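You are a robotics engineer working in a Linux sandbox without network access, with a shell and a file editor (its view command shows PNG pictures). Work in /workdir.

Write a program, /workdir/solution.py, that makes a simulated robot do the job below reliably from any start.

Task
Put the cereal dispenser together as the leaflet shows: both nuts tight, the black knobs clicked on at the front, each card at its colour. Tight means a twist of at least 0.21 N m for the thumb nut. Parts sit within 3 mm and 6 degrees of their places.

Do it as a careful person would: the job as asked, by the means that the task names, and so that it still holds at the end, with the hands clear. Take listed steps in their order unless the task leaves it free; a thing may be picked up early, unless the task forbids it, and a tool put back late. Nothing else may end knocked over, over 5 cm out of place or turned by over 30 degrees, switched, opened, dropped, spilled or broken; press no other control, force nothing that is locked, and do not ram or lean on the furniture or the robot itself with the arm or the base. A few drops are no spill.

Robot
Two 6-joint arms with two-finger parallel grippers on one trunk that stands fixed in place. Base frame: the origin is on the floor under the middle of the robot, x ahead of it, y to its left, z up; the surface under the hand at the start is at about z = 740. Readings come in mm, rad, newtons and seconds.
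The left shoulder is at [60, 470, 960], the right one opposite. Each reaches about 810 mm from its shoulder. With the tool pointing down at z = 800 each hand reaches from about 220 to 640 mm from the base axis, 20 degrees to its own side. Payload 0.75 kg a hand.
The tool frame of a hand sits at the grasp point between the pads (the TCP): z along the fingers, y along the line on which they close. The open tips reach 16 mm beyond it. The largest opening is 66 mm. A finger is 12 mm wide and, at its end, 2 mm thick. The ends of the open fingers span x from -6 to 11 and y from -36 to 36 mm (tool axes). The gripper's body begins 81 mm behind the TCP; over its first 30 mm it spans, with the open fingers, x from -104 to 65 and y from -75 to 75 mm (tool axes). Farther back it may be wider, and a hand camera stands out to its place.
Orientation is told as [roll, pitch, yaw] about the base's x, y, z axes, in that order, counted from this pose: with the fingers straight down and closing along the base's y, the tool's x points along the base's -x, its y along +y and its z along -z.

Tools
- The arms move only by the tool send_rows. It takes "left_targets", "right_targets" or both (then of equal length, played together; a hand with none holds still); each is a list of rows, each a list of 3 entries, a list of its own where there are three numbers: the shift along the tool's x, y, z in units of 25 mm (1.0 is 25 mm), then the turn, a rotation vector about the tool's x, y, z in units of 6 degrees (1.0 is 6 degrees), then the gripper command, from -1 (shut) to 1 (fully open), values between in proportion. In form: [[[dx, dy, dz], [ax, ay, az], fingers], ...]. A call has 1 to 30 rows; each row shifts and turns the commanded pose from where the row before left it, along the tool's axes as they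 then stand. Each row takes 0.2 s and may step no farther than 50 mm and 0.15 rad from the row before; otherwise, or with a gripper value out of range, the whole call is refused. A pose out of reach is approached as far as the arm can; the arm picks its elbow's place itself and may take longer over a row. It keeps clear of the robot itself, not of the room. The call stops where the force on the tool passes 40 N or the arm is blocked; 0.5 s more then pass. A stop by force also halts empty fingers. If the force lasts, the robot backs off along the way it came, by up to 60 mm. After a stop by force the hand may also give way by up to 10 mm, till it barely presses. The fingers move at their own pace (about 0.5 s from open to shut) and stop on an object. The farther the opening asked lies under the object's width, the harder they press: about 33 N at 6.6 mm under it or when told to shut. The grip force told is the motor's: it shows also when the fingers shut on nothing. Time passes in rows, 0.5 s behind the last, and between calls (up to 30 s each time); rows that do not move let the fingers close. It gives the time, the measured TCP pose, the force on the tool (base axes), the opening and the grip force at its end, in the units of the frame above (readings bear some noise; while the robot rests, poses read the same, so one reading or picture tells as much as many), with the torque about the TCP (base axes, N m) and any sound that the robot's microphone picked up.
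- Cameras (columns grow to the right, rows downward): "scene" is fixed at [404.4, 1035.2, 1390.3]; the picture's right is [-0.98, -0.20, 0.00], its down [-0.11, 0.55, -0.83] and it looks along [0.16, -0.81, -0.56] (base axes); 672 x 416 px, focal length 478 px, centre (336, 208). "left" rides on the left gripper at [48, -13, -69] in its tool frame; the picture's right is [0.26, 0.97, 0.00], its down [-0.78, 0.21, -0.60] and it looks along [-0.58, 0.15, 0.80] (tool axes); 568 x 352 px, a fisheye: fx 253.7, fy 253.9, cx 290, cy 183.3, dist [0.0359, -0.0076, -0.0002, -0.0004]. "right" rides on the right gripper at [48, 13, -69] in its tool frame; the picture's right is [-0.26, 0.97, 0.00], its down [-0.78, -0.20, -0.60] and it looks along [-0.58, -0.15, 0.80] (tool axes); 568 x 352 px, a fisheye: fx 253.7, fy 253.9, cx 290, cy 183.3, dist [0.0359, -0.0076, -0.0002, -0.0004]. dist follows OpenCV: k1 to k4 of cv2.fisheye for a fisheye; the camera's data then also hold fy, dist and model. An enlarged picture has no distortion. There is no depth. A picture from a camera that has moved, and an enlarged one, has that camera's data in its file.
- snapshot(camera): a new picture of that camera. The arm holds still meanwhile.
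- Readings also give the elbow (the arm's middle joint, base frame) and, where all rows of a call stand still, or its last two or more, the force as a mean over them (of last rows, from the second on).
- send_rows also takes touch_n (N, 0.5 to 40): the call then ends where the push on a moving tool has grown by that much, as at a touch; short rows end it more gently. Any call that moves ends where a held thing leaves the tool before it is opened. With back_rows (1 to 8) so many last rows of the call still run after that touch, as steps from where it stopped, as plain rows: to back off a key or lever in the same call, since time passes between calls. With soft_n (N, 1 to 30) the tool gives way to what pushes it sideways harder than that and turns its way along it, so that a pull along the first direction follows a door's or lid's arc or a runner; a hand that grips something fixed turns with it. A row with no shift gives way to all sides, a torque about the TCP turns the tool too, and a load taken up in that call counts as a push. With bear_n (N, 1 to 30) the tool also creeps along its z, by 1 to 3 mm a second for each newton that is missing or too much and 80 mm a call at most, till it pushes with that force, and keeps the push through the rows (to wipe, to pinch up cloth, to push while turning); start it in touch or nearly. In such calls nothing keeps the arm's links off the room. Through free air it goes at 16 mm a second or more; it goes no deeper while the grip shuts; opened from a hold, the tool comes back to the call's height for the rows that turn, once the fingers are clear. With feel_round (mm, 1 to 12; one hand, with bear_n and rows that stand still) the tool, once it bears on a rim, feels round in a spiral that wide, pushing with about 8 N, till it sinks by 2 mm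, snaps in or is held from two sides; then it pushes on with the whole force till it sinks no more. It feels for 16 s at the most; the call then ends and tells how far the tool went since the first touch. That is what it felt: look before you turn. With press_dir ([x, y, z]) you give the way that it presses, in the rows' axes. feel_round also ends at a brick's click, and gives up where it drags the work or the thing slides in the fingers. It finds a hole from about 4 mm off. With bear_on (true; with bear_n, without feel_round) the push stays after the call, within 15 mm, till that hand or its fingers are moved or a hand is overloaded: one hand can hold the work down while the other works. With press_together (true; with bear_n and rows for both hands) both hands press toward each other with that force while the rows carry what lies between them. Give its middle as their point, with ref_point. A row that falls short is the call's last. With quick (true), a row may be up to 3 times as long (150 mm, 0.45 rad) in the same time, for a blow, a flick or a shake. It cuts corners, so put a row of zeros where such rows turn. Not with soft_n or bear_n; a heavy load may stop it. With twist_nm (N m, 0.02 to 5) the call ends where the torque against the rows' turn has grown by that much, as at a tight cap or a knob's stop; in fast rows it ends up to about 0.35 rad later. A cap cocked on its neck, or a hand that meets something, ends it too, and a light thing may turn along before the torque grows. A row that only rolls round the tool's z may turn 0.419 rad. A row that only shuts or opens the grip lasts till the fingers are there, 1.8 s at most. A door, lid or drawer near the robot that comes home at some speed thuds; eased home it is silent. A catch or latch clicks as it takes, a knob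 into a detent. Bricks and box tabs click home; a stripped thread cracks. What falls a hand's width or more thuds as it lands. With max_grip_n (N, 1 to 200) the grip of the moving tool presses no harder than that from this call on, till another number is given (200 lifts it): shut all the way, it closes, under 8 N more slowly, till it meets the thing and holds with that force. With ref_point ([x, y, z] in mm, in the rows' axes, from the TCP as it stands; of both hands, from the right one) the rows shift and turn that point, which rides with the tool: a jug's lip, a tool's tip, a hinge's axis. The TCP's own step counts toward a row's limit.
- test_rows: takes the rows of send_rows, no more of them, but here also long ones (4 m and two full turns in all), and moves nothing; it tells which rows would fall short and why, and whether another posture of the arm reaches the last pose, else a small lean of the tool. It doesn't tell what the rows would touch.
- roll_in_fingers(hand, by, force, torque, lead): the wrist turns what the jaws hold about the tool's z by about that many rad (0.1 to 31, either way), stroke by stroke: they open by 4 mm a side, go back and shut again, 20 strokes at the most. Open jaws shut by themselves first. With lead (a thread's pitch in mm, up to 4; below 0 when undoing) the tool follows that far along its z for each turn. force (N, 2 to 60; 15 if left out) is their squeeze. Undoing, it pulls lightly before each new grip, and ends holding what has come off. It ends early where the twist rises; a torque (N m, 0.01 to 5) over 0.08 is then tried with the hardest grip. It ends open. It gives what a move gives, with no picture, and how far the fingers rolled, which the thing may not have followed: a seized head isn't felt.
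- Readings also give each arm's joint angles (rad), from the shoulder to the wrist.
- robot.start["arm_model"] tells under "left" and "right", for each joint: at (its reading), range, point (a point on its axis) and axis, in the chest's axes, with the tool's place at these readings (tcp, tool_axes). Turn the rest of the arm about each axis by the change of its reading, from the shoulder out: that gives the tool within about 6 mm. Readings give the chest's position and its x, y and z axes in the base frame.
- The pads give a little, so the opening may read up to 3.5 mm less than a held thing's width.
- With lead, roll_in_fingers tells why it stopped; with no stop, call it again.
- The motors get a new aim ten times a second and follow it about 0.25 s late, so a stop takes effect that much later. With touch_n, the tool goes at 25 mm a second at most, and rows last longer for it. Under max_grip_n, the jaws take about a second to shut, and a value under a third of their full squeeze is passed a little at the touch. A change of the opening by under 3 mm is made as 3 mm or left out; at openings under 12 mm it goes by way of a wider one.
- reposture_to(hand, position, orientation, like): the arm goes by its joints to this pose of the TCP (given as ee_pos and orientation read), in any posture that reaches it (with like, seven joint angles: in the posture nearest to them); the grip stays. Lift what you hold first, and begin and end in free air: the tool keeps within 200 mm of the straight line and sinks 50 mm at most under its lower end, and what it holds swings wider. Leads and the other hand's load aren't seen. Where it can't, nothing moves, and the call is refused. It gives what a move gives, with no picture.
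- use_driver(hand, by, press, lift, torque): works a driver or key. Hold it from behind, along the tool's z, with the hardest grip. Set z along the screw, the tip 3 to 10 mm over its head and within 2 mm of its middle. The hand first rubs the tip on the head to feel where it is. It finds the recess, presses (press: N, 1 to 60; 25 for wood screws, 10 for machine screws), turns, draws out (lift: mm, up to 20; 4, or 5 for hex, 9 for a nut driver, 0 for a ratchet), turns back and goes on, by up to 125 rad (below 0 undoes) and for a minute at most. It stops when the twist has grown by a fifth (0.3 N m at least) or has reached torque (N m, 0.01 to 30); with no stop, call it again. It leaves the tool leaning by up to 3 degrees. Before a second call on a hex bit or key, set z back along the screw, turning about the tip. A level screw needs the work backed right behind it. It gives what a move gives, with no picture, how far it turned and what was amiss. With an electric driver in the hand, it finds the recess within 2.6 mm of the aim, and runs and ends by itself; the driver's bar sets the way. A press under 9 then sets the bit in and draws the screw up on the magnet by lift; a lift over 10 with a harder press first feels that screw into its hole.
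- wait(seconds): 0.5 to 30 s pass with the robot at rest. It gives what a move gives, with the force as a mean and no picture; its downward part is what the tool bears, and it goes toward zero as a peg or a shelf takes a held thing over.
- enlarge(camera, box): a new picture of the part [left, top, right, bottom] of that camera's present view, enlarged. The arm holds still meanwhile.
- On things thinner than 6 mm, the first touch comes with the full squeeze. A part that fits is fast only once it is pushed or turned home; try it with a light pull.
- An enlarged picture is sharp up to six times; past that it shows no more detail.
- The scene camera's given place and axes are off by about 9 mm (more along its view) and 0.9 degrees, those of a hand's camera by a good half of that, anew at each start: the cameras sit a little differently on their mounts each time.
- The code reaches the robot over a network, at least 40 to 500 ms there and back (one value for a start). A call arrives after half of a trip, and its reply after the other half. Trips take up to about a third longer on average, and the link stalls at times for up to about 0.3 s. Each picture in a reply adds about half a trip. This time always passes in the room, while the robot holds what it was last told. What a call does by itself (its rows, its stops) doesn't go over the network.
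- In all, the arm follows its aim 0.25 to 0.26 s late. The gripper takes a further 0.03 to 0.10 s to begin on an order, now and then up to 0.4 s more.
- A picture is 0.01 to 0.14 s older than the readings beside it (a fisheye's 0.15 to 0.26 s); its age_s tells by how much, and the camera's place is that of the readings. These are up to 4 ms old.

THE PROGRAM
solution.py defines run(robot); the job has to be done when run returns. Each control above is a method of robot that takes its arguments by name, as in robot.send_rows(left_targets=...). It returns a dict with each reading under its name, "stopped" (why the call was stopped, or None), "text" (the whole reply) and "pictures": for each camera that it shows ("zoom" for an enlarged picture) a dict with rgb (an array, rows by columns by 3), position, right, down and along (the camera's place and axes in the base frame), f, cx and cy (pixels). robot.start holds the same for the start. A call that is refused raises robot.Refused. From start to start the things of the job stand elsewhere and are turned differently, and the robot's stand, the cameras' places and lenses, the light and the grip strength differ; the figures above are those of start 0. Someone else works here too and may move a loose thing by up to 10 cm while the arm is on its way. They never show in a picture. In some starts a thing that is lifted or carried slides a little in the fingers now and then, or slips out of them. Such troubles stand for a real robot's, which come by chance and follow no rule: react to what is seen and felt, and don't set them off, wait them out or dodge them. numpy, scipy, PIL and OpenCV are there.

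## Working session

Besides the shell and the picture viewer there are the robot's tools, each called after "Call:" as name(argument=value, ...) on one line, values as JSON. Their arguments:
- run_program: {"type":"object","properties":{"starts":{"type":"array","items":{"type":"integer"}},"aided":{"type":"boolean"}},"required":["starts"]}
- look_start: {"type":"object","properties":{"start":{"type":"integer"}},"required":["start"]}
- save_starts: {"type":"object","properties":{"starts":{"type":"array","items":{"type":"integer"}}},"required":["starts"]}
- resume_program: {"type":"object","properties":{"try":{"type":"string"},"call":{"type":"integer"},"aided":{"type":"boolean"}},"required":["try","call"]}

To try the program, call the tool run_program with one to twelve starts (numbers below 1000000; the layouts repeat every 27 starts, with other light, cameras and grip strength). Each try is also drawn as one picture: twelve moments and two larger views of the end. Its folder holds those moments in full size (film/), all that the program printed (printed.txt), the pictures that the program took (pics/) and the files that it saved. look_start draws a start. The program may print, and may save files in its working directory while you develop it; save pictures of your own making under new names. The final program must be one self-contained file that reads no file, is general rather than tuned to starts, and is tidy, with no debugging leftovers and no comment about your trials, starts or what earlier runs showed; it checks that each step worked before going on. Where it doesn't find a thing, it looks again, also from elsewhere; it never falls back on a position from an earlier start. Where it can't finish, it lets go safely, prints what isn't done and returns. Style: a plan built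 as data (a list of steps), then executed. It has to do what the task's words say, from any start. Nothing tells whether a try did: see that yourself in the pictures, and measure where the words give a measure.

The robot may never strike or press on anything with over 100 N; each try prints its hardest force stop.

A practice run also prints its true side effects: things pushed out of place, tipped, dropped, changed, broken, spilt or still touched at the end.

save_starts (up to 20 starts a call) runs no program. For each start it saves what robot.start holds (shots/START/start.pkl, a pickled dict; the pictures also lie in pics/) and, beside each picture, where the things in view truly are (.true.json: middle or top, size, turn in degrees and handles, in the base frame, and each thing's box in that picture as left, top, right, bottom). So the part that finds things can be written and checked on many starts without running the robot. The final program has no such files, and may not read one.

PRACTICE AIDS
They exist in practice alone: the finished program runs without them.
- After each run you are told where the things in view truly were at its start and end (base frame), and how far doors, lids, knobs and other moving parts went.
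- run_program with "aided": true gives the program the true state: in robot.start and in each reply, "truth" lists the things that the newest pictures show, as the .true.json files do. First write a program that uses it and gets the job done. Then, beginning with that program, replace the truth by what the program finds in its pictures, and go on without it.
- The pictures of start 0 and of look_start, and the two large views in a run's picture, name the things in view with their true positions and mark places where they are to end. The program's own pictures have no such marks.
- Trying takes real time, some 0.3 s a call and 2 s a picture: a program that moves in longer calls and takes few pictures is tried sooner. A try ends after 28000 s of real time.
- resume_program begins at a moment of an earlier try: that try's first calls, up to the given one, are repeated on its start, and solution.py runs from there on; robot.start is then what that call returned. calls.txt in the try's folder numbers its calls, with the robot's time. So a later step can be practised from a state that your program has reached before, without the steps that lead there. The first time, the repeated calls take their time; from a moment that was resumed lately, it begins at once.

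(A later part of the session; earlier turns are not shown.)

```bash
cd /workdir; cat src/d_vision.py
```

```text
# ------------------------------------------------------------------------------------------------
# Vision: find shapes on the table, and fit their edges to pictures.
# ------------------------------------------------------------------------------------------------


class View:
    """A picture with its camera's pose T. Blinds are (shape, pose in the camera's frame)."""

    def __init__(self, picture, camera=None):
        self.picture, self.camera, self.blinds = picture, camera, []
        self.q = self.stray = None
        self.rgb = np.ascontiguousarray(picture["rgb"])
        self.height, self.width = self.rgb.shape[:2]
        u, _, v = np.linalg.svd(np.array([picture[k] for k in ("right", "down", "along")]).T)
        self.told = pose(picture["position"], u @ v)
        self.T = self.told if camera is None else camera.T
        self.f, self.fisheye = float(picture["f"]), picture.get("model") == "fisheye"
        self.levels = {}

    def tones(self, level=0):
        """The picture on a scale that lifts dark tones, smoothed for steps of 2 ** level pixels."""
        if level not in self.levels:
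            if level == 0:
                self.levels[0] = cv2.GaussianBlur(np.log(self.rgb.astype(np.float32) + 22), (0, 0), 0.7)
            else:
                self.levels[level] = cv2.GaussianBlur(self.tones(), (0, 0), 0.5 * 2 ** level)
        return self.levels[level]

    def project(self, points):
        c = (np.asarray(points, float) - self.T[:3, 3]) @ self.T[:3, :3]
        p = self.picture
        if self.fisheye:
            r = np.hypot(c[..., 0], c[..., 1]) + 1e-9
            t = np.arctan2(r, c[..., 2])
            k = p["dist"]
            s = t * (1 + t * t * (k[0] + t * t * (k[1] + t * t * (k[2] + t * t * k[3])))) / r
            s = np.where(t < 1.06, s, 1e3)
            return np.stack([p["f"] * s * c[..., 0] + p["cx"], p["fy"] * s * c[..., 1] + p["cy"]], -1) - PIXEL
        z = np.maximum(c[..., 2], 1e-3)
        return np.stack([self.f * c[..., 0] / z + p["cx"], self.f * c[..., 1] / z + p["cy"]], -1)

    def inside(self, uv, border=3):
        return ((uv[..., 0] > border) & (uv[..., 0] < self.width - 1 - border)
                & (uv[..., 1] > border) & (uv[..., 1] < self.height - 1 - border))

    def sees(self, points, own=(), others=()):
        """Which points are in the picture and not hidden by these (shape, pose) pairs."""
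        seen = self.inside(self.project(points))
        blinds = [(shape, self.T @ T, 1.5) for shape, T in self.blinds]
        for shape, T, margin in [(*o, -0.35) for o in own] + blinds + [(*o, 0.8) for o in others]:
            if seen.any() and not shape.clear:
                back = inv(T)
                seen[seen] = ~shape.hides(apply(back, self.T[:3, 3]), apply(back, points[seen]), margin)
        return seen

    def read(self, image, uv):
        flat = np.clip(uv, -1e4, 1e4).reshape(-1, uv.shape[-2], 2).astype(np.float32)
        got = cv2.remap(image, flat, None, cv2.INTER_LINEAR, borderMode=cv2.BORDER_REPLICATE)
        return got.reshape(uv.shape[:-1] + image.shape[2:])

    def colour(self, points, own, others):
        """The median colour at those of a body's points that can be seen, or None."""
        points = points[self.sees(points, [own], others)]
        return np.median(self.read(self.rgb, self.project(points)), 0) if len(points) > 2 else None

    def edge_points(self, bodies, others, most):
        """Points spread evenly over the visible edges, with the edges' directions."""
        eye = self.T[:3, 3]
        ends = np.concatenate([apply(T, shape.segments(apply(inv(T), eye))) for shape, T in bodies])
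        steps = np.linspace(0, 1, 9)[None, :, None]
        fine = ends[:, :1] + (ends[:, 1:] - ends[:, :1]) * steps
        uv = self.project(fine)
        pixels = np.minimum(norm(np.diff(uv, axis=1), axis=2), 300)
        pixels *= self.inside(uv[:, 1:], -60) | self.inside(uv[:, :-1], -60)
        total = np.cumsum(pixels.ravel())
        if total[-1] < 30:
            return np.zeros((0, 3)), np.zeros((0, 3))
        marks = np.arange(1.5, total[-1], max(3.0, total[-1] / most))
        piece = np.searchsorted(total, marks)
        share = 1 - (total[piece] - marks) / pixels.ravel()[piece]
        edge = piece // 8
        way = ends[edge, 1] - ends[edge, 0]
        points = ends[edge, 0] + way * ((piece % 8 + share) / 8)[:, None]
        seen = self.sees(points, bodies, others)
        return points[seen], (way / norm(way, axis=1, keepdims=True))[seen]

    def gauge(self, points, ways, pivot):
        """Pixels, edge normals, and how far each point moves along its normal with a twist."""
        uv = self.project(points)
        slope = np.stack([self.project(points + 0.05 * e) - uv for e in np.eye(3)], 2) / 0.05
        tangent = np.einsum("nij,nj->ni", slope, ways)
        tangent /= norm(tangent, axis=1, keepdims=True) + 1e-9
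        normal = tangent[:, ::-1] * [1, -1]
        pull = np.clip(np.einsum("ni,nij->nj", normal, slope), -60, 60)
        return uv, normal, np.c_[pull, np.cross(points - pivot, pull)]

    def crossings(self, uv, normal, reach, level, keep=5):
        """The strongest picture edges along each normal: their offsets (pixels) and strengths."""
        step = 2 ** level
        k = np.arange(-reach - 2, reach + 3) * step
        tangent = normal[:, ::-1] * [-1, 1]
        line = uv[:, None] + k[None, :, None] * normal[:, None]
        rows = [self.read(self.tones(level), line + s * step * tangent[:, None]) for s in (-2, -1, 0, 1, 2)]
        mean = sum(rows) / 5
        across = norm(mean[:, 2:] - mean[:, :-2], axis=2)
        lengthwise = norm(rows[4] + rows[3] - rows[1] - rows[0], axis=2)[:, 1:-1] / 3
        a, b, c = across[:, :-2], across[:, 1:-1], across[:, 2:]
        backdrop = cv2.blur(across, (11, 1))[:, 1:-1]
        power = np.maximum(0, np.minimum(b - 1.6 * lengthwise[:, 1:-1], 2 * (b - 0.8 * backdrop)) - 0.004)
        strength = power / (power + 0.03) * ((b > a) & (b >= c) & self.inside(line[:, 2:-2], 1))
        offset = k[2:-2] + step * np.clip((a - c) / (2 * (a - 2 * b + c) - 1e-9), -0.5, 0.5)
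        best = np.argsort(-strength, axis=1)[:, :keep]
        return np.take_along_axis(offset, best, 1), np.take_along_axis(strength, best, 1)


PIXEL = 0.5


@dataclass
class Fit:
    move: np.ndarray        # the rigid motion that lays the bodies onto the pictures
    info: np.ndarray        # what the pictures alone tell about a twist about the pivot
    twist: np.ndarray       # the twist that the pictures alone ask for, times info
    match: float            # mean strength of the picture edges right under the model's edges
    count: int              # how many edge points were looked at
    firm: float = 0.0       # the match of those edges that fix the worst matched direction


def fit(views, bodies, pivot, cov, others=(), most=700, starts=24):
    """Move the bodies (shape, pose) as one, within the covariance, onto the pictures' edges."""
    rng = np.random.default_rng(1)
    values, vectors = np.linalg.eigh(cov)
    root = vectors * np.sqrt(np.maximum(values, 1e-12))
    z = np.zeros(6)
    scale = 1.0
    for stage in range(4):
        move = motion(root @ z, pivot)
        placed = [(shape, move @ T) for shape, T in bodies]
        parts = []
        for view in views:
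            points, ways = view.edge_points(placed, others, most if stage else most * 2 // 3)
            if len(points) < 6:
                continue
            uv, normal, J = view.gauge(points, ways, apply(move, pivot))
            doubt = scale * float(np.percentile(norm(J @ root, axis=1), 70))
            wanted = 2.8 * doubt + 3 if stage < 2 else 5
            level = int(np.clip(math.ceil(math.log2(wanted / 30)), 0, 3))
            offset, strength = view.crossings(uv, normal, int(min(40, wanted / 2 ** level + 2)), level)
            blur = np.hypot(0.8 * 2 ** level, 0.22 * norm(J[:, :3], axis=1))
            parts.append((J, offset, strength, blur, np.full(len(J), doubt)))
        if not parts:
            return Fit(np.eye(4), np.zeros((6, 6)), np.zeros(6), 0.0, 0)
        J, offset, strength, blur, doubt = (np.concatenate(p) for p in zip(*parts))
        G = J @ root
        share = min(0.25, 60 / len(J))

        def assign(steps, width):
            miss = (offset - (steps @ G.T)[..., None]).astype(np.float32)
            return miss, strength * np.exp(-0.5 * (miss / width[:, None].astype(np.float32)) ** 2)

        def worth(steps, width):
            return share * assign(steps, width)[1].max(2).sum(1) - 0.25 * ((steps + z) ** 2).sum(1)

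        steps = np.zeros((1, 6))
        widths = [1.6 * blur, blur, blur, blur]
        if stage < 2:
            wide = np.maximum(0.3 * doubt, 1.5 * blur)
            trials = rng.normal(size=(12 * starts, 6)) * scale * rng.uniform(0.4, 1.3, (12 * starts, 1))
            steps = np.vstack([steps, trials[np.argsort(-worth(trials, wide))[:starts >> stage]]])
            widths = [wide ** (1 - t) * blur ** t for t in (0, 0, 0.2, 0.4, 0.6, 0.8, 1, 1)]
        for width in widths:
            miss, near = assign(steps, width)
            near = near ** 2
            total = near.sum(2)
            pull = (near * miss).sum(2) / (total + 1e-9)
            weight = share * total / (total + 0.05) / width ** 2
            H = np.einsum("mn,ni,nj->mij", weight, G, G, optimize=True) + np.eye(6)
            steps = steps + 1.3 * np.linalg.solve(H, ((weight * pull) @ G - steps - z)[..., None])[..., 0]
        best = steps[np.argmax(worth(steps, blur))]
        z = z + best
        scale *= 0.35
    info = (J.T * weight[0]) @ J
    twist = root @ z
    under = assign(best[None], blur)[1].max(2)[0]
    shares = np.square(J[:, :3] / (norm(J[:, :3], axis=1, keepdims=True) + 1e-9) @ bodies[0][1][:3, :3]).T
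    firm = ((shares @ under + 4 * under.mean()) / (shares.sum(1) + 4)).min()
    return Fit(motion(twist, pivot), info, info @ twist + np.linalg.pinv(root.T) @ z, float(under.mean()), len(J), float(firm))


class Floor:
    """The edges that some views show on level planes over a window (x0, x1, y0, y1) of the table."""

    def __init__(self, views, window, cell=2.0, others=()):
        self.views, self.cell, self.others, self.fields = views, cell, others, {}
        self.xs, self.ys = np.arange(window[0], window[1], cell), np.arange(window[2], window[3], cell)

    def field(self, z):
        """Edge strength times the cosine and sine of twice the direction, z over the table."""
        if z in self.fields:
            return self.fields[z]
        size = len(self.xs), len(self.ys)
        xs, ys = (v[0] + self.cell * (1.5 + 4 * np.arange(-(-len(v) // 4))) for v in (self.xs, self.ys))
        grid = np.stack([*np.meshgrid(xs, ys), np.full((len(ys), len(xs)), TABLE + z)], -1)
        total, weights = np.zeros((size[1], size[0], 2), np.float32), np.full(size[::-1], 0.25, np.float32)

        def fine(coarse):
            return cv2.resize(coarse.astype(np.float32), None, fx=4, fy=4)[:size[1], :size[0]]

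        for view in self.views:
            seen = view.sees(grid.reshape(-1, 3), others=self.others).reshape(grid.shape[:2])
            seen = cv2.erode(seen.astype(np.uint8), np.ones((3, 3), np.uint8))
            if seen.sum() < 4:
                continue
            rays = grid - view.T[:3, 3]
            pixels = self.cell * view.f * np.abs(rays[..., 2]) ** 0.5 / norm(rays, axis=2) ** 1.5
            level = int(np.clip(round(math.log2(np.median(pixels[seen > 0]))), 0, 2))
            image = view.read(view.tones(level), fine(view.project(grid)))
            gx, gy = cv2.Sobel(image, cv2.CV_32F, 1, 0, scale=0.25), cv2.Sobel(image, cv2.CV_32F, 0, 1, scale=0.25)
            a, b = (cv2.transform(m, np.ones((1, 3), np.float32)) for m in (gx * gx - gy * gy, 2 * gx * gy))
            square = cv2.magnitude(a, b) + 1e-9
            power = np.maximum(0, np.sqrt(square) - 0.9 * cv2.blur(np.sqrt(square), (7, 7)) - 0.002)
            weight = fine(seen * np.minimum(1, pixels) ** 2)
            total += cv2.merge([a, b]) * (weight * power / (power + 0.02) / square)[..., None]
            weights += weight
        self.fields[z] = cv2.split(cv2.GaussianBlur(total / weights[..., None], (0, 0), 0.9))
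        return self.fields[z]

    def search(self, kind, count):
        """The likeliest upright poses of such a thing on the table, best first, with their scores."""
        ends = np.array(kind.shape.outline, float)
        reach = norm(ends[..., :2], axis=2).max()
        pad = int(reach / self.cell) + 2
        length = norm(ends[:, 1] - ends[:, 0], axis=1)
        marks = (np.arange(72) + 0.5) * length.sum() / 72
        edge = np.searchsorted(np.cumsum(length), marks)
        way = (ends[edge, 1] - ends[edge, 0]) / length[edge, None]
        points = ends[edge, 1] - way * (np.cumsum(length)[edge] - marks)[:, None]
        heights = 3 * (points[:, 2] / 3).round()
        fields = {z: [np.pad(part, pad) for part in self.field(z)] for z in np.unique(heights)}
        rows, columns = len(self.ys), len(self.xs)
        best, best_yaw = np.full((rows, columns), -1e9, np.float32), np.zeros((rows, columns), np.float32)
        first, span = (-110 * DEG, 40 * DEG) if kind is LEAFLET else (0, kind.period)
        turns = max(1, math.ceil(span * reach / (2.6 * self.cell)))
        for yaw in first + np.arange(turns) * span / turns:
            total = np.zeros((rows, columns), np.float32)
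            cells = np.rint(points @ rz(yaw).T / self.cell).astype(int) + pad
            phase = 2 * (np.arctan2(way[:, 1], way[:, 0]) + yaw) + math.pi
            for (i, j, _), z, a in zip(cells, heights, phase):
                for part, factor in zip(fields[z], (math.cos(a), math.sin(a))):
                    cv2.scaleAdd(part[j:j + rows, i:i + columns], factor, total, total)
            best_yaw[total > best] = yaw
            best = np.maximum(best, total)
        return self.peaks(best / len(points), best_yaw, count, np.clip(0.4 * reach, 16, 60))

    def blots(self, radius, count):
        """The places where edges of all directions lie thickest, best first, with their scores."""
        a, b = self.field(12)
        a, b, both = (cv2.GaussianBlur(part, (0, 0), 0.5 * radius / self.cell) for part in (a, b, cv2.magnitude(a, b)))
        return self.peaks(both - cv2.magnitude(a, b), np.zeros_like(a), count, 2 * radius)

    def peaks(self, scores, yaws, count, spacing):
        found = []
        for _ in range(count):
            j, i = np.unravel_index(np.argmax(scores), scores.shape)
            found.append((float(scores[j, i]), on_table(self.xs[i], self.ys[j], float(yaws[j, i]))))
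            cv2.circle(scores, (int(i), int(j)), int(spacing / self.cell), -1e9, -1)
        return found
```

```bash
cd /workdir; cat src/f_world.py src/j_moves.py
```

```text
# ------------------------------------------------------------------------------------------------
# What the program believes: one Kalman filter over the arms' errors, the cameras and the things.
# ------------------------------------------------------------------------------------------------

ON_TABLE = np.array([1.0, 1.0, 0.0]), np.array([0.0, 0.0, 1.0])     # how a resting thing can shift and turn


class Thing(Frame):
    seat = grip = None      # where it has been put, and how it is or was held
    missing = done = False
    failed = ()             # the holds on it, as (arm, grip), with which something went wrong
    turned = 0.0            # how far a nut has been screwed on

    def __init__(self, kind):
        super().__init__()
        self.kind = kind

    @property
    def body(self):
        return self.kind.shape, self.T

    @property
    def middle(self):
        return apply(self.T, self.kind.shape.middle)

    @property
    def footprint(self):
        return self.kind.footprint(self.T)


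def doubts(shift, turn):
    return np.r_[np.broadcast_to(shift, 3), np.broadcast_to(turn, 3) * DEG]


class World:
    surveys = 0         # how many have been begun
    trying = None       # the hold that a hand is about to take, as (thing, arm, grip)

    def __init__(self, robot):
        self.robot = robot
        self.arms = self.left, self.right = Arm(robot, "left"), Arm(robot, "right")
        self.scene = Frame()
        self.mounts = {arm.side: inv(arm.reading) @ View(robot.start["pictures"][arm.side]).told for arm in self.arms}
        self.reset()

    def reset(self):
        """Know nothing but what the robot tells."""
        self.frames, self.P = [], np.zeros((0, 0))
        self.things, self.table = [], None
        self.gauged = dict.fromkeys(self.mounts, False)
        self.put(self.scene, None, View(self.robot.start["pictures"]["scene"]).told, (9, 9, 16), 0.9)
        for arm in self.arms:
            arm.nudge(-arm.errors)
            self.admit(arm, ARM_DOUBT)
            self.put(arm.camera, arm, arm.T @ self.mounts[arm.side], (4.5, 4.5, 9), 0.45)

    def block(self, frame):
        first = sum(f.size for f in self.frames[:self.frames.index(frame)])
        return slice(first, first + frame.size)

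    def admit(self, frame, sigmas):
        """Give the frame these standard deviations, unrelated to all else."""
        if frame not in self.frames:
            self.frames.append(frame)
            self.P = np.pad(self.P, (0, frame.size))
        at = self.block(frame)
        self.P[at], self.P[:, at] = 0, 0
        self.P[at, at] = np.diag(np.square(sigmas))

    def put(self, frame, parent, T, shift, turn):
        """Believe the frame to be at T and to ride with the parent, within mm and degrees in its own axes."""
        frame.parent, frame.local = parent, T if parent is None else inv(parent.T) @ T
        self.admit(frame, doubts(shift, turn))

    def rest(self, thing, T, shift, turn):
        """Believe the thing to stand on the table at T."""
        self.put(thing, None, on_table(T[0, 3], T[1, 3], yaw_of(T)), shift * ON_TABLE[0] + [0, 0, 0.2],
                 turn * ON_TABLE[1] + [0.05, 0.05, 0])
        thing.seat = None
        if thing not in self.things:
            self.things.append(thing)
        return thing

    def loosen(self, frame, shift, turn, about=None):
        """Allow that the frame has moved by about so many mm and degrees, in its own axes or in these."""
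        at = self.block(frame)
        self.P[at, at] += spread(np.eye(4) if about is None else inv(frame.T) @ about, shift, turn, np.zeros(3))

    def stray(self, arm):
        """The more an arm has moved since the last picture, the less is known of how it strays."""
        moved = np.abs(arm.q - arm.looked_from).max()
        if moved > 0.002:
            kept = 0.85 * math.exp(-moved / 0.5)
            at = slice(self.block(arm).stop - 6, self.block(arm).stop)
            self.P[at] *= kept
            self.P[:, at] *= kept
            self.P[at, at] += np.diag((1 - kept ** 2) * STRAY ** 2)
            arm.nudge(np.r_[np.zeros(18), (kept - 1) * arm.errors[18:]])
            arm.looked_from = arm.q

    def slopes(self, frame, pivot):
        H = np.zeros((6, len(self.P)))
        while frame is not None:
            if frame in self.frames:
                H[:, self.block(frame)] = frame.slopes(pivot)
            frame = frame.parent
        return H

    def doubt(self, frame, other, pivot):
        """The covariance of the frame's pose as seen from the other, and its slopes."""
        H = self.slopes(frame, pivot) - self.slopes(other, pivot)
        return H @ self.P @ H.T, H

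    def learn(self, H, found, floor):
        """Take in a fit, trusting it no more than to the floor's standard deviations."""
        S = H @ self.P @ H.T + np.diag(floor ** 2)
        gain = self.P @ H.T @ np.linalg.inv(np.eye(6) + found.info @ S)
        change = gain @ found.twist
        self.P -= gain @ found.info @ H @ self.P
        self.P = (self.P + self.P.T) / 2
        for frame in self.frames:
            frame.nudge(change[self.block(frame)])

    def of(self, kind):
        return [thing for thing in self.things if thing.kind is kind]

    def riding(self, thing):
        """The things that sit on this one, directly or not."""
        return [t for child in self.things if child.parent is thing for t in (child, *self.riding(child))]

    def other(self, arm):
        return self.left if arm is self.right else self.right

    def nearer(self, point):
        return min(self.arms, key=lambda arm: norm(arm.shoulder - point))

    def bodies(self, but=()):
        return [thing.body for thing in self.things if thing not in but]

    def view(self, picture, arm=None):
        """A view of the picture that was just taken by this arm's camera, or by the scene camera."""
        for each in self.arms:
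            self.stray(each)
        view = View(picture, arm.camera if arm else self.scene)
        if arm:
            view.q, view.stray = arm.q, arm.errors[18:]
        for each in self.arms:
            bodies = each.bodies(each.q, each.width)
            view.blinds += [(shape, inv(view.T) @ T) for shape, T in (bodies[:1] if each is arm else bodies)]
        return view

    def recall(self, view):
        """Bring a view's pose up to date, also if its arm has moved on since."""
        arm = view.camera.parent
        view.T = view.camera.T if arm is None else arm.tool(view.q + view.stray - arm.errors[18:]) @ view.camera.local
        return view

    @contextlib.contextmanager
    def back_at(self, view):
        """Within this, the view's arm counts as being where it took the picture."""
        arm = view.camera.parent or self.left
        now, arm.q = arm.q, arm.q if view.q is None else view.q
        self.stray(arm)
        view.stray = arm.errors[18:]
        yield self.recall(view)
        view.stray, arm.q = arm.errors[18:], now

    def sight(self, view, things, least=0.3, floor=0.15, **effort):
        """Fit the things, which move as one, to the view, and learn from it if their edges match."""
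        with self.back_at(view):
            pivot = np.mean([thing.middle for thing in things], 0)
            cov, H = self.doubt(things[0], view.camera, pivot)
            floors = floor * np.r_[[1.0] * 3, [1 / things[0].kind.shape.radius] * 3]
            found = fit([view], [thing.body for thing in things], pivot, 1.5 * cov + np.diag(4 * floors ** 2),
                        self.bodies(things), **effort)
            if found.match >= least and found.count >= 20:
                self.learn(H, found, floors)
        return found

    def anchor(self, view, thing, T):
        """Take in that the view, as it is posed now, shows the thing at about T, far from where it was expected."""
        seen, before = inv(view.T) @ T, self.P
        for _ in range(4):
            with self.back_at(view):
                self.P, pivot = before.copy(), thing.middle
                info = np.diag(doubts(1.5, 0.8) ** -2)
                twist = twist_of(view.T @ seen @ inv(thing.T), pivot)
                self.learn(self.doubt(thing, view.camera, pivot)[1], Fit(None, info, info @ twist, 1, 0), np.zeros(6))
# ------------------------------------------------------------------------------------------------
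# Taking and putting.
# ------------------------------------------------------------------------------------------------

SEEN = 0.33         # the match from which a thing counts as seen where it is believed to be


class Moved(Trouble):
    """A thing was not where it was believed to be, and has been found again."""


def make_sure_of(w, thing):
    """Look from elsewhere for a thing that wasn't seen, and raise Moved unless it is where it was."""
    before = thing.T
    find_again(w, thing)
    length, turn = apart(before, thing.T)
    if max(length, turn * thing.kind.shape.radius) > 8:
        raise Moved(f"the {thing.kind.name} has been moved")


def pad_pose(arm):
    return arm.T @ pose(PAD)


def approach(w, arm, thing, grip):
    """Come over the thing, make sure of where it is, come down round it and close the fingers."""
    make_room(w, arm, [arm.solve(thing.T @ grip.before)])
    over = shifted(thing.T @ grip.before, grip.lift * UP)
    travel(w, arm, over, grip.opening)
    anchor = thing.parent if thing.kind is CARD and thing.parent else thing
    steady(w, arm, [anchor])
    if anchor.parent is None:
        w.loosen(anchor, 1.5 * ON_TABLE[0], 80 / anchor.kind.shape.radius * ON_TABLE[1])
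    point = apply(thing.T, (apply(grip.pose, PAD)[0] / 2, 0, 10)) if thing.kind is STAND else thing.middle
    matches, views = observe(w, list(dict.fromkeys([anchor, thing])), point, thing.kind.shape.radius + 10, [arm, None])
    if matches[0] < SEEN:
        make_sure_of(w, anchor)
        travel(w, arm, over, grip.opening)
    elif thing.kind.shape.marks and thing.parent is None:
        T = right_way_round([w.recall(view) for view in views], thing.kind, thing.T, w.bodies([thing]))
        if apart(T, thing.T)[1] > 1:
            w.rest(thing, T, 1, 1)
            raise Moved(f"the {thing.kind.name} stands the other way round")
    T = thing.T @ grip.before
    slide(arm, shifted(T, (grip.lift - 19) * UP), 80)
    arm.settle(shifted(T, (grip.lift - 19) * UP), 1.2, tries=2)
    slide(arm, shifted(T, 1.5 * UP), 50, learn=False)
    if arm.T[2, 3] - T[2, 3] > 5:
        arm.lower(min(7, arm.T[2, 3] - T[2, 3]))
    if arm.T[2, 3] - T[2, 3] > 6:
        raise Trouble(f"the fingers didn't get down round the {thing.kind.name}")
    miss = arm.settle(T, 0.8, PAD, tries=2)
    width = arm.grip(0)
    note("gripped", thing.kind.name, arm.side, "tilt", grip.tilt, "miss", round(miss, 1), "width", width, "of", grip.width, arm.squeeze)  #dbg
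    if not holding(arm, grip):
        raise Trouble(f"the fingers missed the {thing.kind.name}")


def holding(arm, grip):
    return max(0.8, grip.width - 5.5) < arm.width < grip.width + 3.5


def take(w, arm, thing, grip):
    """Take the thing and lift it out of where it is."""
    if arm.held is thing:
        return
    w.trying = thing, arm, grip
    approach(w, arm, thing, grip)
    w.trying = None
    depth = thing.seat.depth if thing.seat else 11 * (thing.kind is CARD)
    w.put(thing, arm, arm.T @ inv(grip.pose), 0.2, 0.2)
    w.loosen(thing, (1.2, 0.4, 1.2), (1.5, 2, 1.5 + apart(grip.pose, grip.before)[1] / DEG / 4), pad_pose(arm))
    arm.held, thing.grip, thing.seat = thing, grip, None
    slide(arm, shifted(arm.T, (depth + 25) * UP), 50, learn=False)
    check_hold(w, arm, [arm, None])


def check_hold(w, arm, cameras, also=(), point=None, radius=None):
    """Make sure that the thing is in the fingers, and see how it sits there."""
    thing = arm.held
    if not holding(arm, thing.grip):
        raise Trouble(f"the {thing.kind.name} has slipped out")
    w.loosen(thing, (1.5, 0.1, 1.5), (0.7, 3.5, 0.7), pad_pose(arm))
    point, radius = (thing.middle, thing.kind.shape.radius + 5) if point is None else (point, radius)
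    matches, _ = observe(w, [*also, thing], point, radius, cameras)
    note("in hand", thing.kind.name, (twist_of(thing.local @ thing.grip.pose, PAD) * [1, 1, 1, 57, 57, 57]).round(1), np.round(matches, 2))  #dbg
    return matches


def believe_seated(w, thing, T):
    seat = thing.seat
    w.put(thing, seat.base, T, (0.7 * seat.play, 0.7 * seat.play, 0.3), (0.4, 0.4, 40 * seat.play / thing.kind.shape.radius))


def let_go(w, arm, seat):
    """Open the fingers, believe the thing to be in the seat, and draw the hand away."""
    thing = arm.held
    narrow = thing.kind is WHEEL and seat.base      # deep in the chute or wide open, the fingers would wedge
    if narrow and offset(thing, seat)[2] < 4:
        slide(arm, holding_at(thing, seat, 5, offset(thing, seat)[:2] / 2), 25, learn=False)
    arm.grip(arm.width + 4 if narrow else thing.grip.opening)
    arm.held = None
    if seat.base is None:
        w.rest(thing, thing.T, 1.5, 2)
    else:
        thing.seat = seat
        believe_seated(w, thing, seat.T)
    slide(arm, shifted(arm.T, thing.grip.lift * seat.T[:3, 2]), 70, learn=False)


def set_down(w, arm, spot):
    """Stand the thing in the hand on the table."""
    thing = arm.held
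    make_room(w, arm, [arm.solve(spot.T @ thing.grip.pose)])
    travel(w, arm, spot.out(22) @ inv(thing.local))
    check_hold(w, arm, [arm])
    slide(arm, spot.out(6) @ inv(thing.local), 60)
    slide(arm, spot.out(-1.5) @ inv(thing.local), 25, learn=False)
    let_go(w, arm, spot)
    observe(w, [thing], thing.middle, thing.kind.shape.radius + 10, [arm, None])


def offset(thing, seat):
    """How the thing stands to its seat: a twist in the seat's axes. A wheel may stand at any turn."""
    if thing.kind is WHEEL:
        return twist_of(inv(seat.T) @ thing.T, HUB) * [1, 1, 1, 1, 0, 1]
    return twist_of(inv(seat.T) @ thing.T, np.zeros(3))


def check_fit(w, arm, seat, cameras):
    """See how the thing in the hand stands to its seat."""
    thing, stand = arm.held, w.of(STAND)[0]
    w.loosen(stand, 0.5 * ON_TABLE[0], 0.2 * ON_TABLE[1])
    point = apply(seat.out(seat.depth), thing.kind.shape.middle * [1, 1, 0.3])
    matches = check_hold(w, arm, cameras, list(dict.fromkeys([stand, seat.base])), point, thing.kind.shape.radius + 25)
    if max(matches[:-1]) < 0.25:
        find_again(w, stand)
        raise Moved("the stand has been moved")
    note("check fit", thing.kind.name, (offset(thing, seat) * [1, 1, 1, 57, 57, 57]).round(2))  #dbg
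    return offset(thing, seat)


def holding_at(thing, seat, out, aside=(0, 0)):
    """The tool's pose at which the thing in it is that far out of its seat and aside."""
    return seat.out(out) @ pose((*aside, 0)) @ inv(thing.local)


def line_up(w, arm, seat, cameras, out):
    """Hold the thing that far out of its seat, as exactly in line with it as the cameras can tell."""
    for _ in range(3):
        check_fit(w, arm, seat, cameras)
        T = holding_at(arm.held, seat, out)
        length, turn = apart(arm.T, T)
        if length < 5 and turn < 1.5 * DEG:
            break
        slide(arm, T, 40)


def sink(arm, seat):
    """Lower the thing onto its seat, and on into it if it enters. Tells how far out of its seat it ends."""
    thing, entered = arm.held, seat.depth - min(3.5, 0.65 * seat.depth)
    for again in range(4):
        arm.lower(offset(thing, seat)[2] - entered + max(2.5, 1 + 1.5 * again))
        note("lowered", (offset(thing, seat) * [1, 1, 1, 57, 57, 57]).round(2), arm.force)  #dbg
        if offset(thing, seat)[2] < entered:
            return push_in(arm, seat, offset(thing, seat)[:2] / 2, max(0.5, seat.short - 2))
        if again and offset(thing, seat)[2] > seat.depth - 1.5:
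            break
    return offset(thing, seat)[2]


def push_in(arm, seat, aside, till):
    """Move the thing straight into its seat, bit by bit, while it goes. Tells how far out of its seat it ends."""
    thing, held_up = arm.held, 0
    while held_up < 2:
        before = offset(thing, seat)[2]
        aim = max(till - 3.5, before - 7)
        slide(arm, holding_at(thing, seat, aim - 2 * held_up, aside), 25, learn=False)
        note("sink", round(aim, 1), (offset(thing, seat) * [1, 1, 1, 57, 57, 57]).round(2), arm.force)  #dbg
        if offset(thing, seat)[2] < till:
            break
        held_up = held_up + 1 if offset(thing, seat)[2] > before - 1.5 else 0
    return offset(thing, seat)[2]


def is_seated(thing, seat, short=0.0):
    miss = offset(thing, seat)
    raised = miss[2] + 100 * abs(miss[4]) * (thing.kind is PAN)     # the pan may catch on the rim with one end
    return raised < short + min(3.0, 0.5 * seat.depth) and norm(miss[:2]) < 3.5 and norm(miss[3:5]) < 3.5 * DEG


def poise(arm, seat, spot):
    thing = arm.held
    miss = arm.poise(holding_at(thing, seat, seat.depth, spot), thing.local[:3, 3],
                     thing.kind.shape.bounds[1][:2].max() if thing.kind.period else 5)
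    note("poised", spot, round(miss, 1), (offset(thing, seat) * [1, 1, 1, 57, 57, 57]).round(2))  #dbg


def fingers_fit(arm, seat, out):
    """Whether the fingers stay off what the thing in them is to sit on, when it is that far out of its seat."""
    T = inv(seat.base.T) @ holding_at(arm.held, seat, out)
    return seat.base.kind.shape.distance(apply(T, jaws_shape(2 * round(arm.width / 2)).skin(7))).min() > 0


def peck(w, arm, seat, cameras):
    """Bring the thing down on spots ever farther round its seat, till it goes in."""
    thing = arm.held
    for k, spot in enumerate(spots(18)):
        if k % 3 == 0:
            line_up(w, arm, seat, cameras, seat.depth + 5)
            if not fingers_fit(arm, seat, seat.short + 2.5):
                raise Trouble(f"the {thing.kind.name} sits too deep in the fingers")
        poise(arm, seat, spot)
        if sink(arm, seat) < seat.short + min(5, 0.7 * seat.depth):
            check_fit(w, arm, seat, cameras)
            if is_seated(thing, seat, seat.short):
                return
        out = offset(thing, seat)[2]
        if out < seat.depth - 6:
            slide(arm, holding_at(thing, seat, seat.depth + 5, offset(thing, seat)[:2]), 25, learn=False)
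        else:
            arm.lower(out - seat.depth - 5, learn=True)
    raise Trouble(f"the {thing.kind.name} didn't go into its place")


def bring_over(w, arm, seat):
    """Carry the thing in the hand over its seat, and have the other hand watch. Gives the cameras to look with."""
    thing = arm.held
    travel(w, arm, holding_at(thing, seat, seat.depth + 18))
    watching = watch(w, w.other(arm), seat.out(seat.depth)[:3, 3], arm.solve(seat.T @ thing.grip.pose))
    return [arm, None] + [w.other(arm)] * watching


def confirm(w, arm, thing, cameras):
    """See that the thing that was let go sits in its seat. If it doesn't, learn where it is and raise Trouble."""
    seat, stand, radius = thing.seat, w.of(STAND)[0], thing.kind.shape.radius
    for slack in (1.5, 5.0, 5.0):
        w.put(thing, seat.base, seat.T, slack, 40 * slack / radius)
        if thing.kind is WHEEL:
            w.loosen(thing, 0, 15 * FORWARD, thing.T @ pose(HUB))
        w.loosen(stand, slack / 3 * ON_TABLE[0], slack / 8 * ON_TABLE[1])
        match = observe(w, list(dict.fromkeys([stand, seat.base, thing])), thing.middle, radius + 15 * slack, cameras)[0][-1]
        note("placed", thing.kind.name, (offset(thing, seat) * [1, 1, 1, 57, 57, 57]).round(2), round(match, 2))  #dbg
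        if match >= SEEN and (thing.kind is KNOB or is_seated(thing, seat, 2.0 * (thing.kind is NUT))):
            believe_seated(w, thing, blend(seat.T, thing.T, 1.0 if thing.kind is WHEEL else 0.5))
            thing.done = True
            return
        if slack < 2:
            watch(w, arm, thing.middle)
    if match < SEEN:
        with contextlib.suppress(Trouble):
            find_again(w, thing, fallen=True)
    if match < SEEN and thing.seat:     # it was seen seated in the hand, and lies nowhere else
        believe_seated(w, thing, seat.T)
        thing.missing, thing.done = False, True
        return
    raise Trouble(f"the {thing.kind.name} doesn't sit in its place")


def insert(w, arm, seat):
    """Put the thing in the hand into its seat."""
    thing = arm.held
    cameras = bring_over(w, arm, seat)
    peck(w, arm, seat, cameras)
    let_go(w, arm, seat)
    confirm(w, arm, thing, cameras)


def free_up(w, thing, keep_out=()):
    """The ways of taking the thing. If there is none, neighbours that keep the hands from it are set aside first."""
    if not can_take(w, thing):
        near = loose_near(w, thing, 150)[:5]
        group = next((group for count in (1, 2) for group in itertools.combinations(near, count) if can_take(w, thing, group)), ())
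        note("free up", thing.kind.name, [other.kind.name for other in group])  #dbg
        for other in group:
            set_aside(w, other, [*keep_out, circle(thing.middle, thing.kind.shape.radius + 70)[:, :2]])
    return holds(w, thing)


def set_aside(w, thing, keep_out, spared=()):
    """Put the thing down outside these polygons; smaller ones may have to make way. Tells whether there was a place."""
    lesser = [other for other in loose_near(w, thing, math.inf)
              if other.kind.shape.radius < thing.kind.shape.radius and other not in spared and thing.parent is None]
    ways = holds(w, thing)
    direct = way_aside(w, thing, ways, keep_out, lesser=lesser)
    way = direct or way_aside(w, thing, easy_holds(w, thing), keep_out, lesser=lesser)
    note("aside", thing.kind.name, way and (round(way[0], 1), way[1].side, way[2].tilt, way[3].T[:2, 3].round(), [t.kind.name for t in way[4]], bool(direct)))  #dbg
    if not ways or not way:
        return False
    _, arm, grip, spot, first = way
    if first:
        for other in first:
            set_aside(w, other, [*keep_out, thing.kind.footprint(spot.T)], spared)
        return set_aside(w, thing, keep_out, [*spared, *first])
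    if direct:
        take(w, arm, thing, grip)
    elif way_toward(w, thing, ways, spot):
        arm, spot = fetch(w, thing, spot)
    else:
        return False
    set_down(w, arm, spot)
    return True


def empty_hands(w):
    """Stand what the hands hold on the table."""
    for arm in w.arms:
        if arm.held:
            way = way_aside(w, arm.held, holds(w, arm.held))
            if not way:
                raise Trouble(f"there is no room for the {arm.held.kind.name}")
            set_down(w, arm, way[3])


def turn_up(w, thing):
    """Turn a toppled part one step toward upright, or else bring it to where that can be done."""
    empty_hands(w)
    kind, ways = thing.kind, free_up(w, thing)
    turns, edges = righting(kind, ways), list(np.stack([w.table, np.roll(w.table, 1, 0)], 1))
    thing.kind = kind.after
    way = way_aside(w, thing, [(cost, arm, turned) for cost, arm, _, turned in turns], edges,
                    onward=righting(kind.after, easy_holds(w, thing)) if kind.after.after else None)
    thing.kind = kind
    way = way or way_aside(w, thing, ways, edges, righting(kind, easy_holds(w, thing)))
    if not way:
        raise Trouble(f"no grip serves to right the {kind.name}")
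    _, arm, grip, spot, _ = way
    first = next((before for *_, before, turned in turns if turned is grip), grip)
    note("turn up", kind.name, len(ways), len(turns), round(way[0], 1), arm.side, grip.tilt, spot.T[:2, 3].round(), first is not grip)  #dbg
    take(w, arm, thing, first)
    if first is not grip:
        thing.kind, thing.grip, thing.failed = kind.after, grip, ()
        w.put(thing, arm, thing.T @ first.pose @ inv(grip.pose), 1.0, 2.0)
    set_down(w, arm, spot)


def set_upright(w, thing):
    for _ in range(8):
        if not thing.kind.after:
            return
        turn_up(w, thing)
        find_again(w, thing, fallen=True)
    raise Trouble(f"the {thing.kind.name} keeps toppling")


def fetch(w, thing, seat):
    """Get the thing into a hand in a grip that serves the seat, by way of the table if need be."""
    for _ in range(4):
        ways = free_up(w, thing)
        if not ways:
            raise Trouble(f"the {thing.kind.name} is out of reach")
        direct = next(iter(seating_ways(w, thing, ways[:120], seat)), None)
        penalty = math.inf if (thing.parent, thing.grip) in thing.failed[-1:] else 0
        aside = None if direct and (direct[0] + penalty < 5 or thing.kind is CARD) else way_toward(w, thing, ways, seat)
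        note("ways", thing.kind.name, len(ways), *[way and (round(way[0], 1), way[1].side, way[2].tilt, way[3].T[:2, 3].round()) for way in (direct, aside)])  #dbg
        if direct and (aside is None or direct[0] + penalty < aside[0] + 0.5):
            _, arm, grip, seat = direct
            take(w, arm, thing, grip)
            return arm, seat
        aside = aside or way_aside(w, thing, ways)
        if aside is None:
            break
        take(w, aside[1], thing, aside[2])
        set_down(w, aside[1], aside[3])
    raise Trouble(f"no grip on the {thing.kind.name} serves its place")
```

```bash
cd /workdir; cat src/n_steps.py; cat dev/harness.py 2>/dev/null | head -150; ls dev
```

```text
# ------------------------------------------------------------------------------------------------
# The steps, and the plan.
# ------------------------------------------------------------------------------------------------

LEFT, RIGHT, MIDDLE = -1, 1, 0


def seated(w, kind, side):
    """The part of this kind that is in its place on this side of the stand."""
    stand = w.of(STAND)[0]
    return stand if kind is STAND else next(
        (thing for thing in w.of(kind) if thing.done and (kind.count == 1 or apply(inv(stand.T), thing.middle)[0] * side > 0)), None)


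def seat_for(w, kind, side):
    """Where a part belongs. It is told in the axes of the stand, from the part that it sits on."""
    on, where, *sizes = {
        PAN: (STAND, (0, AXIS, 7), 7, 1.0, 1.2),
        CARD: (STAND, (side * STATION, SLOT, 8), 12, 0.5),
        BRIDGE: (STAND, (0, AXIS, POST_TOP), STUD_TOP - POST_TOP, 0.6),
        NUT: (STAND, (side * POST, AXIS, BRIDGE_TOP + THREAD), STUD_TOP - BRIDGE_TOP - THREAD, 0.1),
        CHUTE: (BRIDGE, (side * STATION, 0, CHUTE_FOOT - POST_TOP), 24, 0.5),
        WHEEL: (CHUTE, (0, -PADDLES, 35), 49, 1.5, 10.0),
        KNOB: (CHUTE, (0, -PADDLES - SHAFT / 2 + SOCKET, 55), SOCKET, 0.5),
        HOPPER: (CHUTE, (0, 0, 76), 8, 0.5),
        LID: (HOPPER, (0, 0, 98 - 7.7), 7.7, 1.5),
    }[kind]
    base = seated(w, on, side)
    turn = round(yaw_of(inv(base.T) @ w.of(STAND)[0].T) / (math.pi / 2)) * math.pi / 2
    return Seat(base, pose(R=rz(turn)) @ pose(where, rx(math.pi / 2 * (kind is KNOB))), *sizes)


def next_part(w, kind):
    """The part of this kind to fit next, and its seat: in the order and on the sides that are easiest on the whole."""
    parts = sorted((thing for thing in w.of(kind) if not thing.done), key=lambda thing: thing.parent is None)
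    seats = [seat_for(w, kind, side) for side in ((LEFT, RIGHT) if kind.count > 1 else (MIDDLE,)) if not seated(w, kind, side)]
    if len(parts) == 1:
        return parts[0], seats[0]
    ways = {thing: holds(w, thing)[:120] for thing in parts}

    def effort(thing, seat):
        direct = [way[0] for way in seating_ways(w, thing, ways[thing], seat)]
        return min(direct + [9 + norm(thing.middle - seat.T[:3, 3]) / 500])

    def in_all(order, places):
        with supposing(order[0], places[0].T):
            second = effort(order[1], places[1])
        return effort(order[0], places[0]) + second

    orders = [parts] if parts[0].parent else [parts, parts[::-1]]
    order, places = min(itertools.product(orders, [seats, seats[::-1]]), key=lambda choice: in_all(*choice))
    return order[0], places[0]


def fit_part(w, kind):
    insert(w, *fetch(w, *next_part(w, kind)))


def fit_knob(w):
    knob, seat = next_part(w, KNOB)
    clear_behind(w, seat)
    click_on(w, *fetch(w, knob, seat))


def tighten_nut(w, side):
    print(f"A thumb nut is tight with {tighten(w, seated(w, NUT, side)):.2f} N m.")


def shades(w, things, points):
    """The colours at these points of each thing, on a scale that brightness shifts evenly."""
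    middle = np.mean([apply(thing.T, spot).mean(0) for thing, spot in zip(things, points)], 0)
    views = [zoom(w, None, middle, 110)]
    for arm in sorted(w.arms, key=lambda arm: norm(arm.shoulder - middle)):
        if not arm.held and watch(w, arm, middle):
            views = observe(w, list(dict.fromkeys(things)), middle, 100, [arm, None])[1]
            break
    for view in filter(None, views):
        colours = [w.recall(view).colour(apply(thing.T, spot), thing.body, w.bodies([thing])) for thing, spot in zip(things, points)]
        if all(colour is not None for colour in colours):
            note("colours", things[0].kind.name, view_name(w, view), *colours)  #dbg
            return np.log(np.array(colours) + 22)
    raise Trouble(f"the colours on the {things[0].kind.name} were not seen")


def match_cards(w):
    """Learn on which side of the stand each card belongs, from its colour and those of the labels."""
    across = np.linspace(-25, 25, 13)
    face = np.array(list(itertools.product(across, (-2.1, 2.1), (26, 30, 34, 38))))
    label = np.array(list(itertools.product(across, (-65.3,), (7.5, 9, 11, 13, 14.5))))
    cards = shades(w, w.of(CARD), [face, face])
    labels = shades(w, w.of(STAND) * 2, [label + (side * STATION, 0, 0) for side in (LEFT, RIGHT)])
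    differences = [pair[0] - pair[1] - 0.7 * (pair[0] - pair[1]).mean() for pair in (cards, labels)]
    note("card differences", *differences)  #dbg
    w.cards = dict(zip((LEFT, RIGHT), w.of(CARD)[::1 if differences[0] @ differences[1] > 0 else -1]))


def fit_card(w, side):
    insert(w, *fetch(w, w.cards[side], seat_for(w, CARD, side)))


def clear_hands(w):
    for arm in sorted(w.arms, key=lambda arm: -arm.T[2, 3]):
        travel(w, arm, parked(arm))


def look_over(w):
    """With the hands away, see that the parts which show are still in their places."""
    clear_hands(w)
    stand = w.of(STAND)[0]
    parts = [thing for thing in w.riding(stand) if thing.kind in (BRIDGE, LID)]
    w.loosen(stand, ON_TABLE[0], 0.4 * ON_TABLE[1])
    for thing in parts:
        w.loosen(thing, 1.0, 1.0)
    cameras = [None] + [arm for arm in w.arms if watch(w, arm, stand.middle + 120 * UP)]
    matches = observe(w, [stand, *parts], stand.middle + 90 * UP, 190, cameras)[0][1:]
    note("last look", np.round(matches, 2), *[(offset(t, t.seat) * [1, 1, 1, 57, 57, 57]).round(1) for t in parts])  #dbg
    clear_hands(w)
    for thing, match in zip(parts, matches):
        if match < SEEN or not is_seated(thing, thing.seat):
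            raise Trouble(f"the {thing.kind.name} was not seen in its place")


def recover(w, trouble):
    """Get the hands out of whatever went wrong, and find again what has slipped out of them."""
    failed, w.trying = [w.trying] if w.trying else [], None
    for arm in w.arms:
        arm.rest()
        thing = arm.held
        if thing and holding(arm, thing.grip):
            failed.append((thing, arm, thing.grip))
            continue
        arm.held = None
        if arm.opening < 1:
            arm.grip(min(WIDE, arm.width + 16))
        if thing:
            w.rest(thing, thing.T, 3, 3).missing = True
    for thing, *hold in () if isinstance(trouble, Moved) else failed:
        thing.failed += (tuple(hold),)
    for thing in w.things:
        if thing.missing:
            find_again(w, thing, fallen=True)
    for thing in w.things:
        set_upright(w, thing)


@dataclass
class Step:
    name: str
    action: object
    details: tuple = ()


def both(name, action):
    return [Step(f"{word} {name}", action, (side,)) for word, side in (("left", LEFT), ("right", RIGHT))]


def two(name, action, *details):
    return [Step(f"{word} {name}", action, details) for word in ("first", "second")]


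PLAN = [
    Step("finding the parts", survey),
    Step("stand within reach", bring_stand),
    Step("crumb pan in its recess", fit_part, (PAN,)),
    Step("telling the cards' colours", match_cards),
    *both("card in its slot", fit_card),
    Step("bridge on the posts", fit_part, (BRIDGE,)),
    *two("thumb nut on its stud", fit_part, NUT),
    *both("thumb nut tight", tighten_nut),
    *two("chute in the bridge", fit_part, CHUTE),
    *two("wheel in its chute", fit_part, WHEEL),
    *two("knob clicked on", fit_knob),
    *two("hopper on its chute", fit_part, HOPPER),
    *two("lid on its hopper", fit_part, LID),
    Step("last look, with the hands clear", look_over),
]


def perform(w, step):
    """Do a step, trying again after trouble. Tells whether it is done."""
    last = None
    for _ in range(12):
        try:
            if last:
                recover(w, last)
            step.action(w, *step.details)
            return True
        except (Trouble, w.robot.Refused) as trouble:
            print(f"{step.name}: {trouble}")
            last = trouble
            note("TROUBLE", step.name, trouble)  #dbg
    return False


def give_up(w):
    """Let go of things safely, and take the hands away."""
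    for action in (empty_hands, clear_hands):
        perform(w, Step("letting go", action))


def run(robot):
    w = World(robot)
    for k, step in enumerate(PLAN):
        if not perform(w, step):
            give_up(w)
            print("Not done: " + "; ".join(step.name for step in PLAN[k:]))
            return
    print("The cereal dispenser is put together.")
from lib import *
import lib,io,traceback
class Counter:
    def __init__(s,robot,n0=0): s._r=robot; s.start=robot.start; s.Refused=robot.Refused; s.n=n0; s.t=0; s.truth=None
    def __getattr__(s,k):
        f=getattr(s._r,k)
        def g(**kw):
            r=f(**kw); s.n+=1; s.t=r.get('time',s.t)
            if r.get('truth'): s.truth=r['truth']
            if 'out of reach' in r['text']: note('SHORT',[l for l in r['text'].split('\n') if 'out of reach' in l])
            if r.get('stopped') or k=='roll_in_fingers' or 'ound' in r['text'].split('\n')[0]: note('CALL',k,r.get('stopped'),'|',' '.join(l for l in r['text'].split('\n') if not l.startswith(('left_','right_','chest','time')))[:300])
            if r.get('heard'): note('SOUND',k,repr(r['heard']))
            return r
        return g
KINDS={k:v for k,v in vars(lib).items() if isinstance(v,Kind)}
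KINDS.update({f'TOPPLED{i}':k for i,k in enumerate(TOPPLED)})
class P(pickle.Pickler):
    def persistent_id(s,o):
        if isinstance(o,Counter): return 'robot'
        if isinstance(o,Kind): return next((k for k,v in KINDS.items() if v is o),None)
def save(w,name):
    P(open(name,'wb')).dump((w,w.robot.start))
def restore(name,robot):
    class U(pickle.Unpickler):
        def persistent_load(s,i): return robot if i=='robot' else KINDS[i]
    w,start=U(open(name,'rb')).load(); robot.start=start
    return w
def begin(robot,resume=None,n0=0):
    c=Counter(robot,n0); lib.DEV['robot']=c; lib.DEV['log']=open('log.txt','w',buffering=1)
    if resume: return restore(resume,c)
    c.start={k:v for k,v in robot.start.items()}
    return World(c)
import re
def brief(w): return ' '.join(f'{t.kind.name[:3]}{np.r_[t.T[:3,3]-[0,0,740],yaw_of(t.T)/DEG].round().astype(int).tolist()}'.replace(' ','') for t in w.things)
def drive(robot,upto=None,frm=None,after=None):
    """frm=(run, index of the last step done)"""
    start=re.search(r'start(\d+)',os.getcwd()).group(1); first=0
    if frm:
        f=glob.glob(f'/workdir/runs/{frm[0]:03d}_start{start}*/state_{frm[1]}_*.pkl')[0]; first=frm[1]+1
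        w=begin(robot,f,int(f.rsplit('_',1)[1][:-4]))
    else: w=begin(robot)
    try:
        for k,step in list(enumerate(lib.PLAN))[first:upto]:
            note('STEP',k,step.name)
            if not perform(w,step): note('FAILED',k,step.name); break
            save(w,f'state_{k}_{w.robot.n}.pkl')
            if k<2: note(brief(w))
        else:
            if after: after(w)
    except Exception: note('ERROR',traceback.format_exc())
    note('END',brief(w))
    if w.robot.truth: final(w)
    return w
def _case(w,things,views):
    for v in views:
        a=v.camera.parent
        if a and v.fisheye:
            d=apart(v.told,a.reading@w.mounts[a.side])
            if d[0]>.4: note('CREEP',a.side,round(d[0],2),round(d[1]*57,2),v.picture.get('age_s'))
    if not os.path.exists('/workdir/dev/KEEP'): return
    V=[(dict(v.picture,rgb=cv2.imencode('.jpg',v.rgb,[cv2.IMWRITE_JPEG_QUALITY,98,cv2.IMWRITE_JPEG_SAMPLING_FACTOR,cv2.IMWRITE_JPEG_SAMPLING_FACTOR_444])[1],extra=(v.q,v.stray,v.blinds)),v.camera.parent) for v in views]
    P(open(f'case_{w.robot.n:04d}.pkl','wb')).dump((w,things,V))
lib.DEV['case']=_case
def case(f):
    class U(pickle.Unpickler):
        def persistent_load(s,i): return None if i=='robot' else KINDS[i]
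    w,things,V=U(open(f,'rb')).load()
    views=[w.view(dict(p,rgb=cv2.imdecode(p['rgb'],1)),a) for p,a in V]
    for v,(p,a) in zip(views,V):
        if 'extra' in p: v.q,v.stray,v.blinds=p['extra']
        elif a:
            ms=[m for m in moves(f.split('/')[-2]) if m['side']==a.side and m['n']<=int(f[-8:-4])][-4:]
            v.q=min(ms,key=lambda m:norm((a.links(m['q'])[0]@w.mounts[a.side])[:3,3]-v.told[:3,3]))['q']
        w.recall(v)
    return w,things,views
_send=Arm.send
def _logged(s,rows,**o):
    q0=s.q; aim=s.aim; r=_send(s,rows,**o)
    pickle.dump(dict(n=s.robot.n,side=s.side,rows=len(rows),q0=q0,q=s.q,aim=aim,goal=s.goal,way=s.way.copy(),edges=s.edges.copy(),force=s.force,torque=s.reply[s.side+'_torque'],held=s.held and s.held.kind.name,by=[f.name for f in traceback.extract_stack()[-6:-1]],stopped=r,o=o),open('moves.pkl','ab'))
    return r
Arm.send=_logged
def moves(d):
    f=open(f'/workdir/runs/{d}/moves.pkl','rb'); out=[]
    while True:
        try: out.append(pickle.load(f))
        except EOFError: return out
F=np.array([1,1,1,57,57,57])
def retry(w,fn):
    out=[]
    assert perform(w,Step('x',lambda w:out.append(fn())))
    return out[0]
def state(robot,run,k):
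    start=re.search(r'start(\d+)',os.getcwd()).group(1)
    f=glob.glob(f'/workdir/runs/{run:03d}_start{start}*/state_{k}_*.pkl')[0]
    return begin(robot,f,int(f.rsplit('_',1)[1][:-4]))
def truth(w,*names): note('truth',*[(t['name'],t['centre'],t['yaw'],t['tilt'],t['foot_top_z']) for t in w.robot.truth or [] if any(n in t['name'] for n in names)])

def final(w):
    T=[]
    for cam in ('left','right','scene'):
        w.robot.snapshot(camera=cam); T+=[t for t in w.robot.truth if not any(t['name']==u['name'] and t['centre']==u['centre'] for u in T)]
    for box in ([250,150,450,300],):
        w.robot.enlarge(camera='scene',box=box); T+=[t for t in w.robot.truth if not any(t['name']==u['name'] and t['centre']==u['centre'] for u in T)]
    st=next(t for t in T if 'stand' in t['name']); R=rz(st['yaw']*DEG)
    note('FINAL',*[f"{t['name'].split()[-1]}{((np.array(t['centre'])-[*st['centre'][:2],740])@R).round().astype(int).tolist()}{int((t['yaw']-st['yaw']+45)%90-45)}/{t['tilt']}".replace(' ','') for t in sorted(T,key=lambda t:t['name']) if t is not st])
KEEP
__pycache__
base.py
build.py
calib.pkl
calib.py
calib2.py
droptest.py
ed.py
fake.py
fakefrom.py
fall
fd.py
fd2.py
fing.py
fing2.py
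fing3.py
fing4.py
fkfit.py
fv.py
harness.py
hy.py
hy2.py
lay.py
lg
lib.py
lowered.py
m8.py
m8b.py
m8c.py
m8d.py
meas.py
measure.py
mv1.py
mv2.py
nutdrop.py
panev.py
panev2.py
panev3.py
panev4.py
panfit.py
pecks.py
pmodels.py
post.py
q1.py
rect.py
remodel.py
s12.py
show.py
sl
stub.py
t1.py
t2.py
t3.py
t4.py
t5.py
t6.py
t7.py
tr
v8.py
vf.py
```

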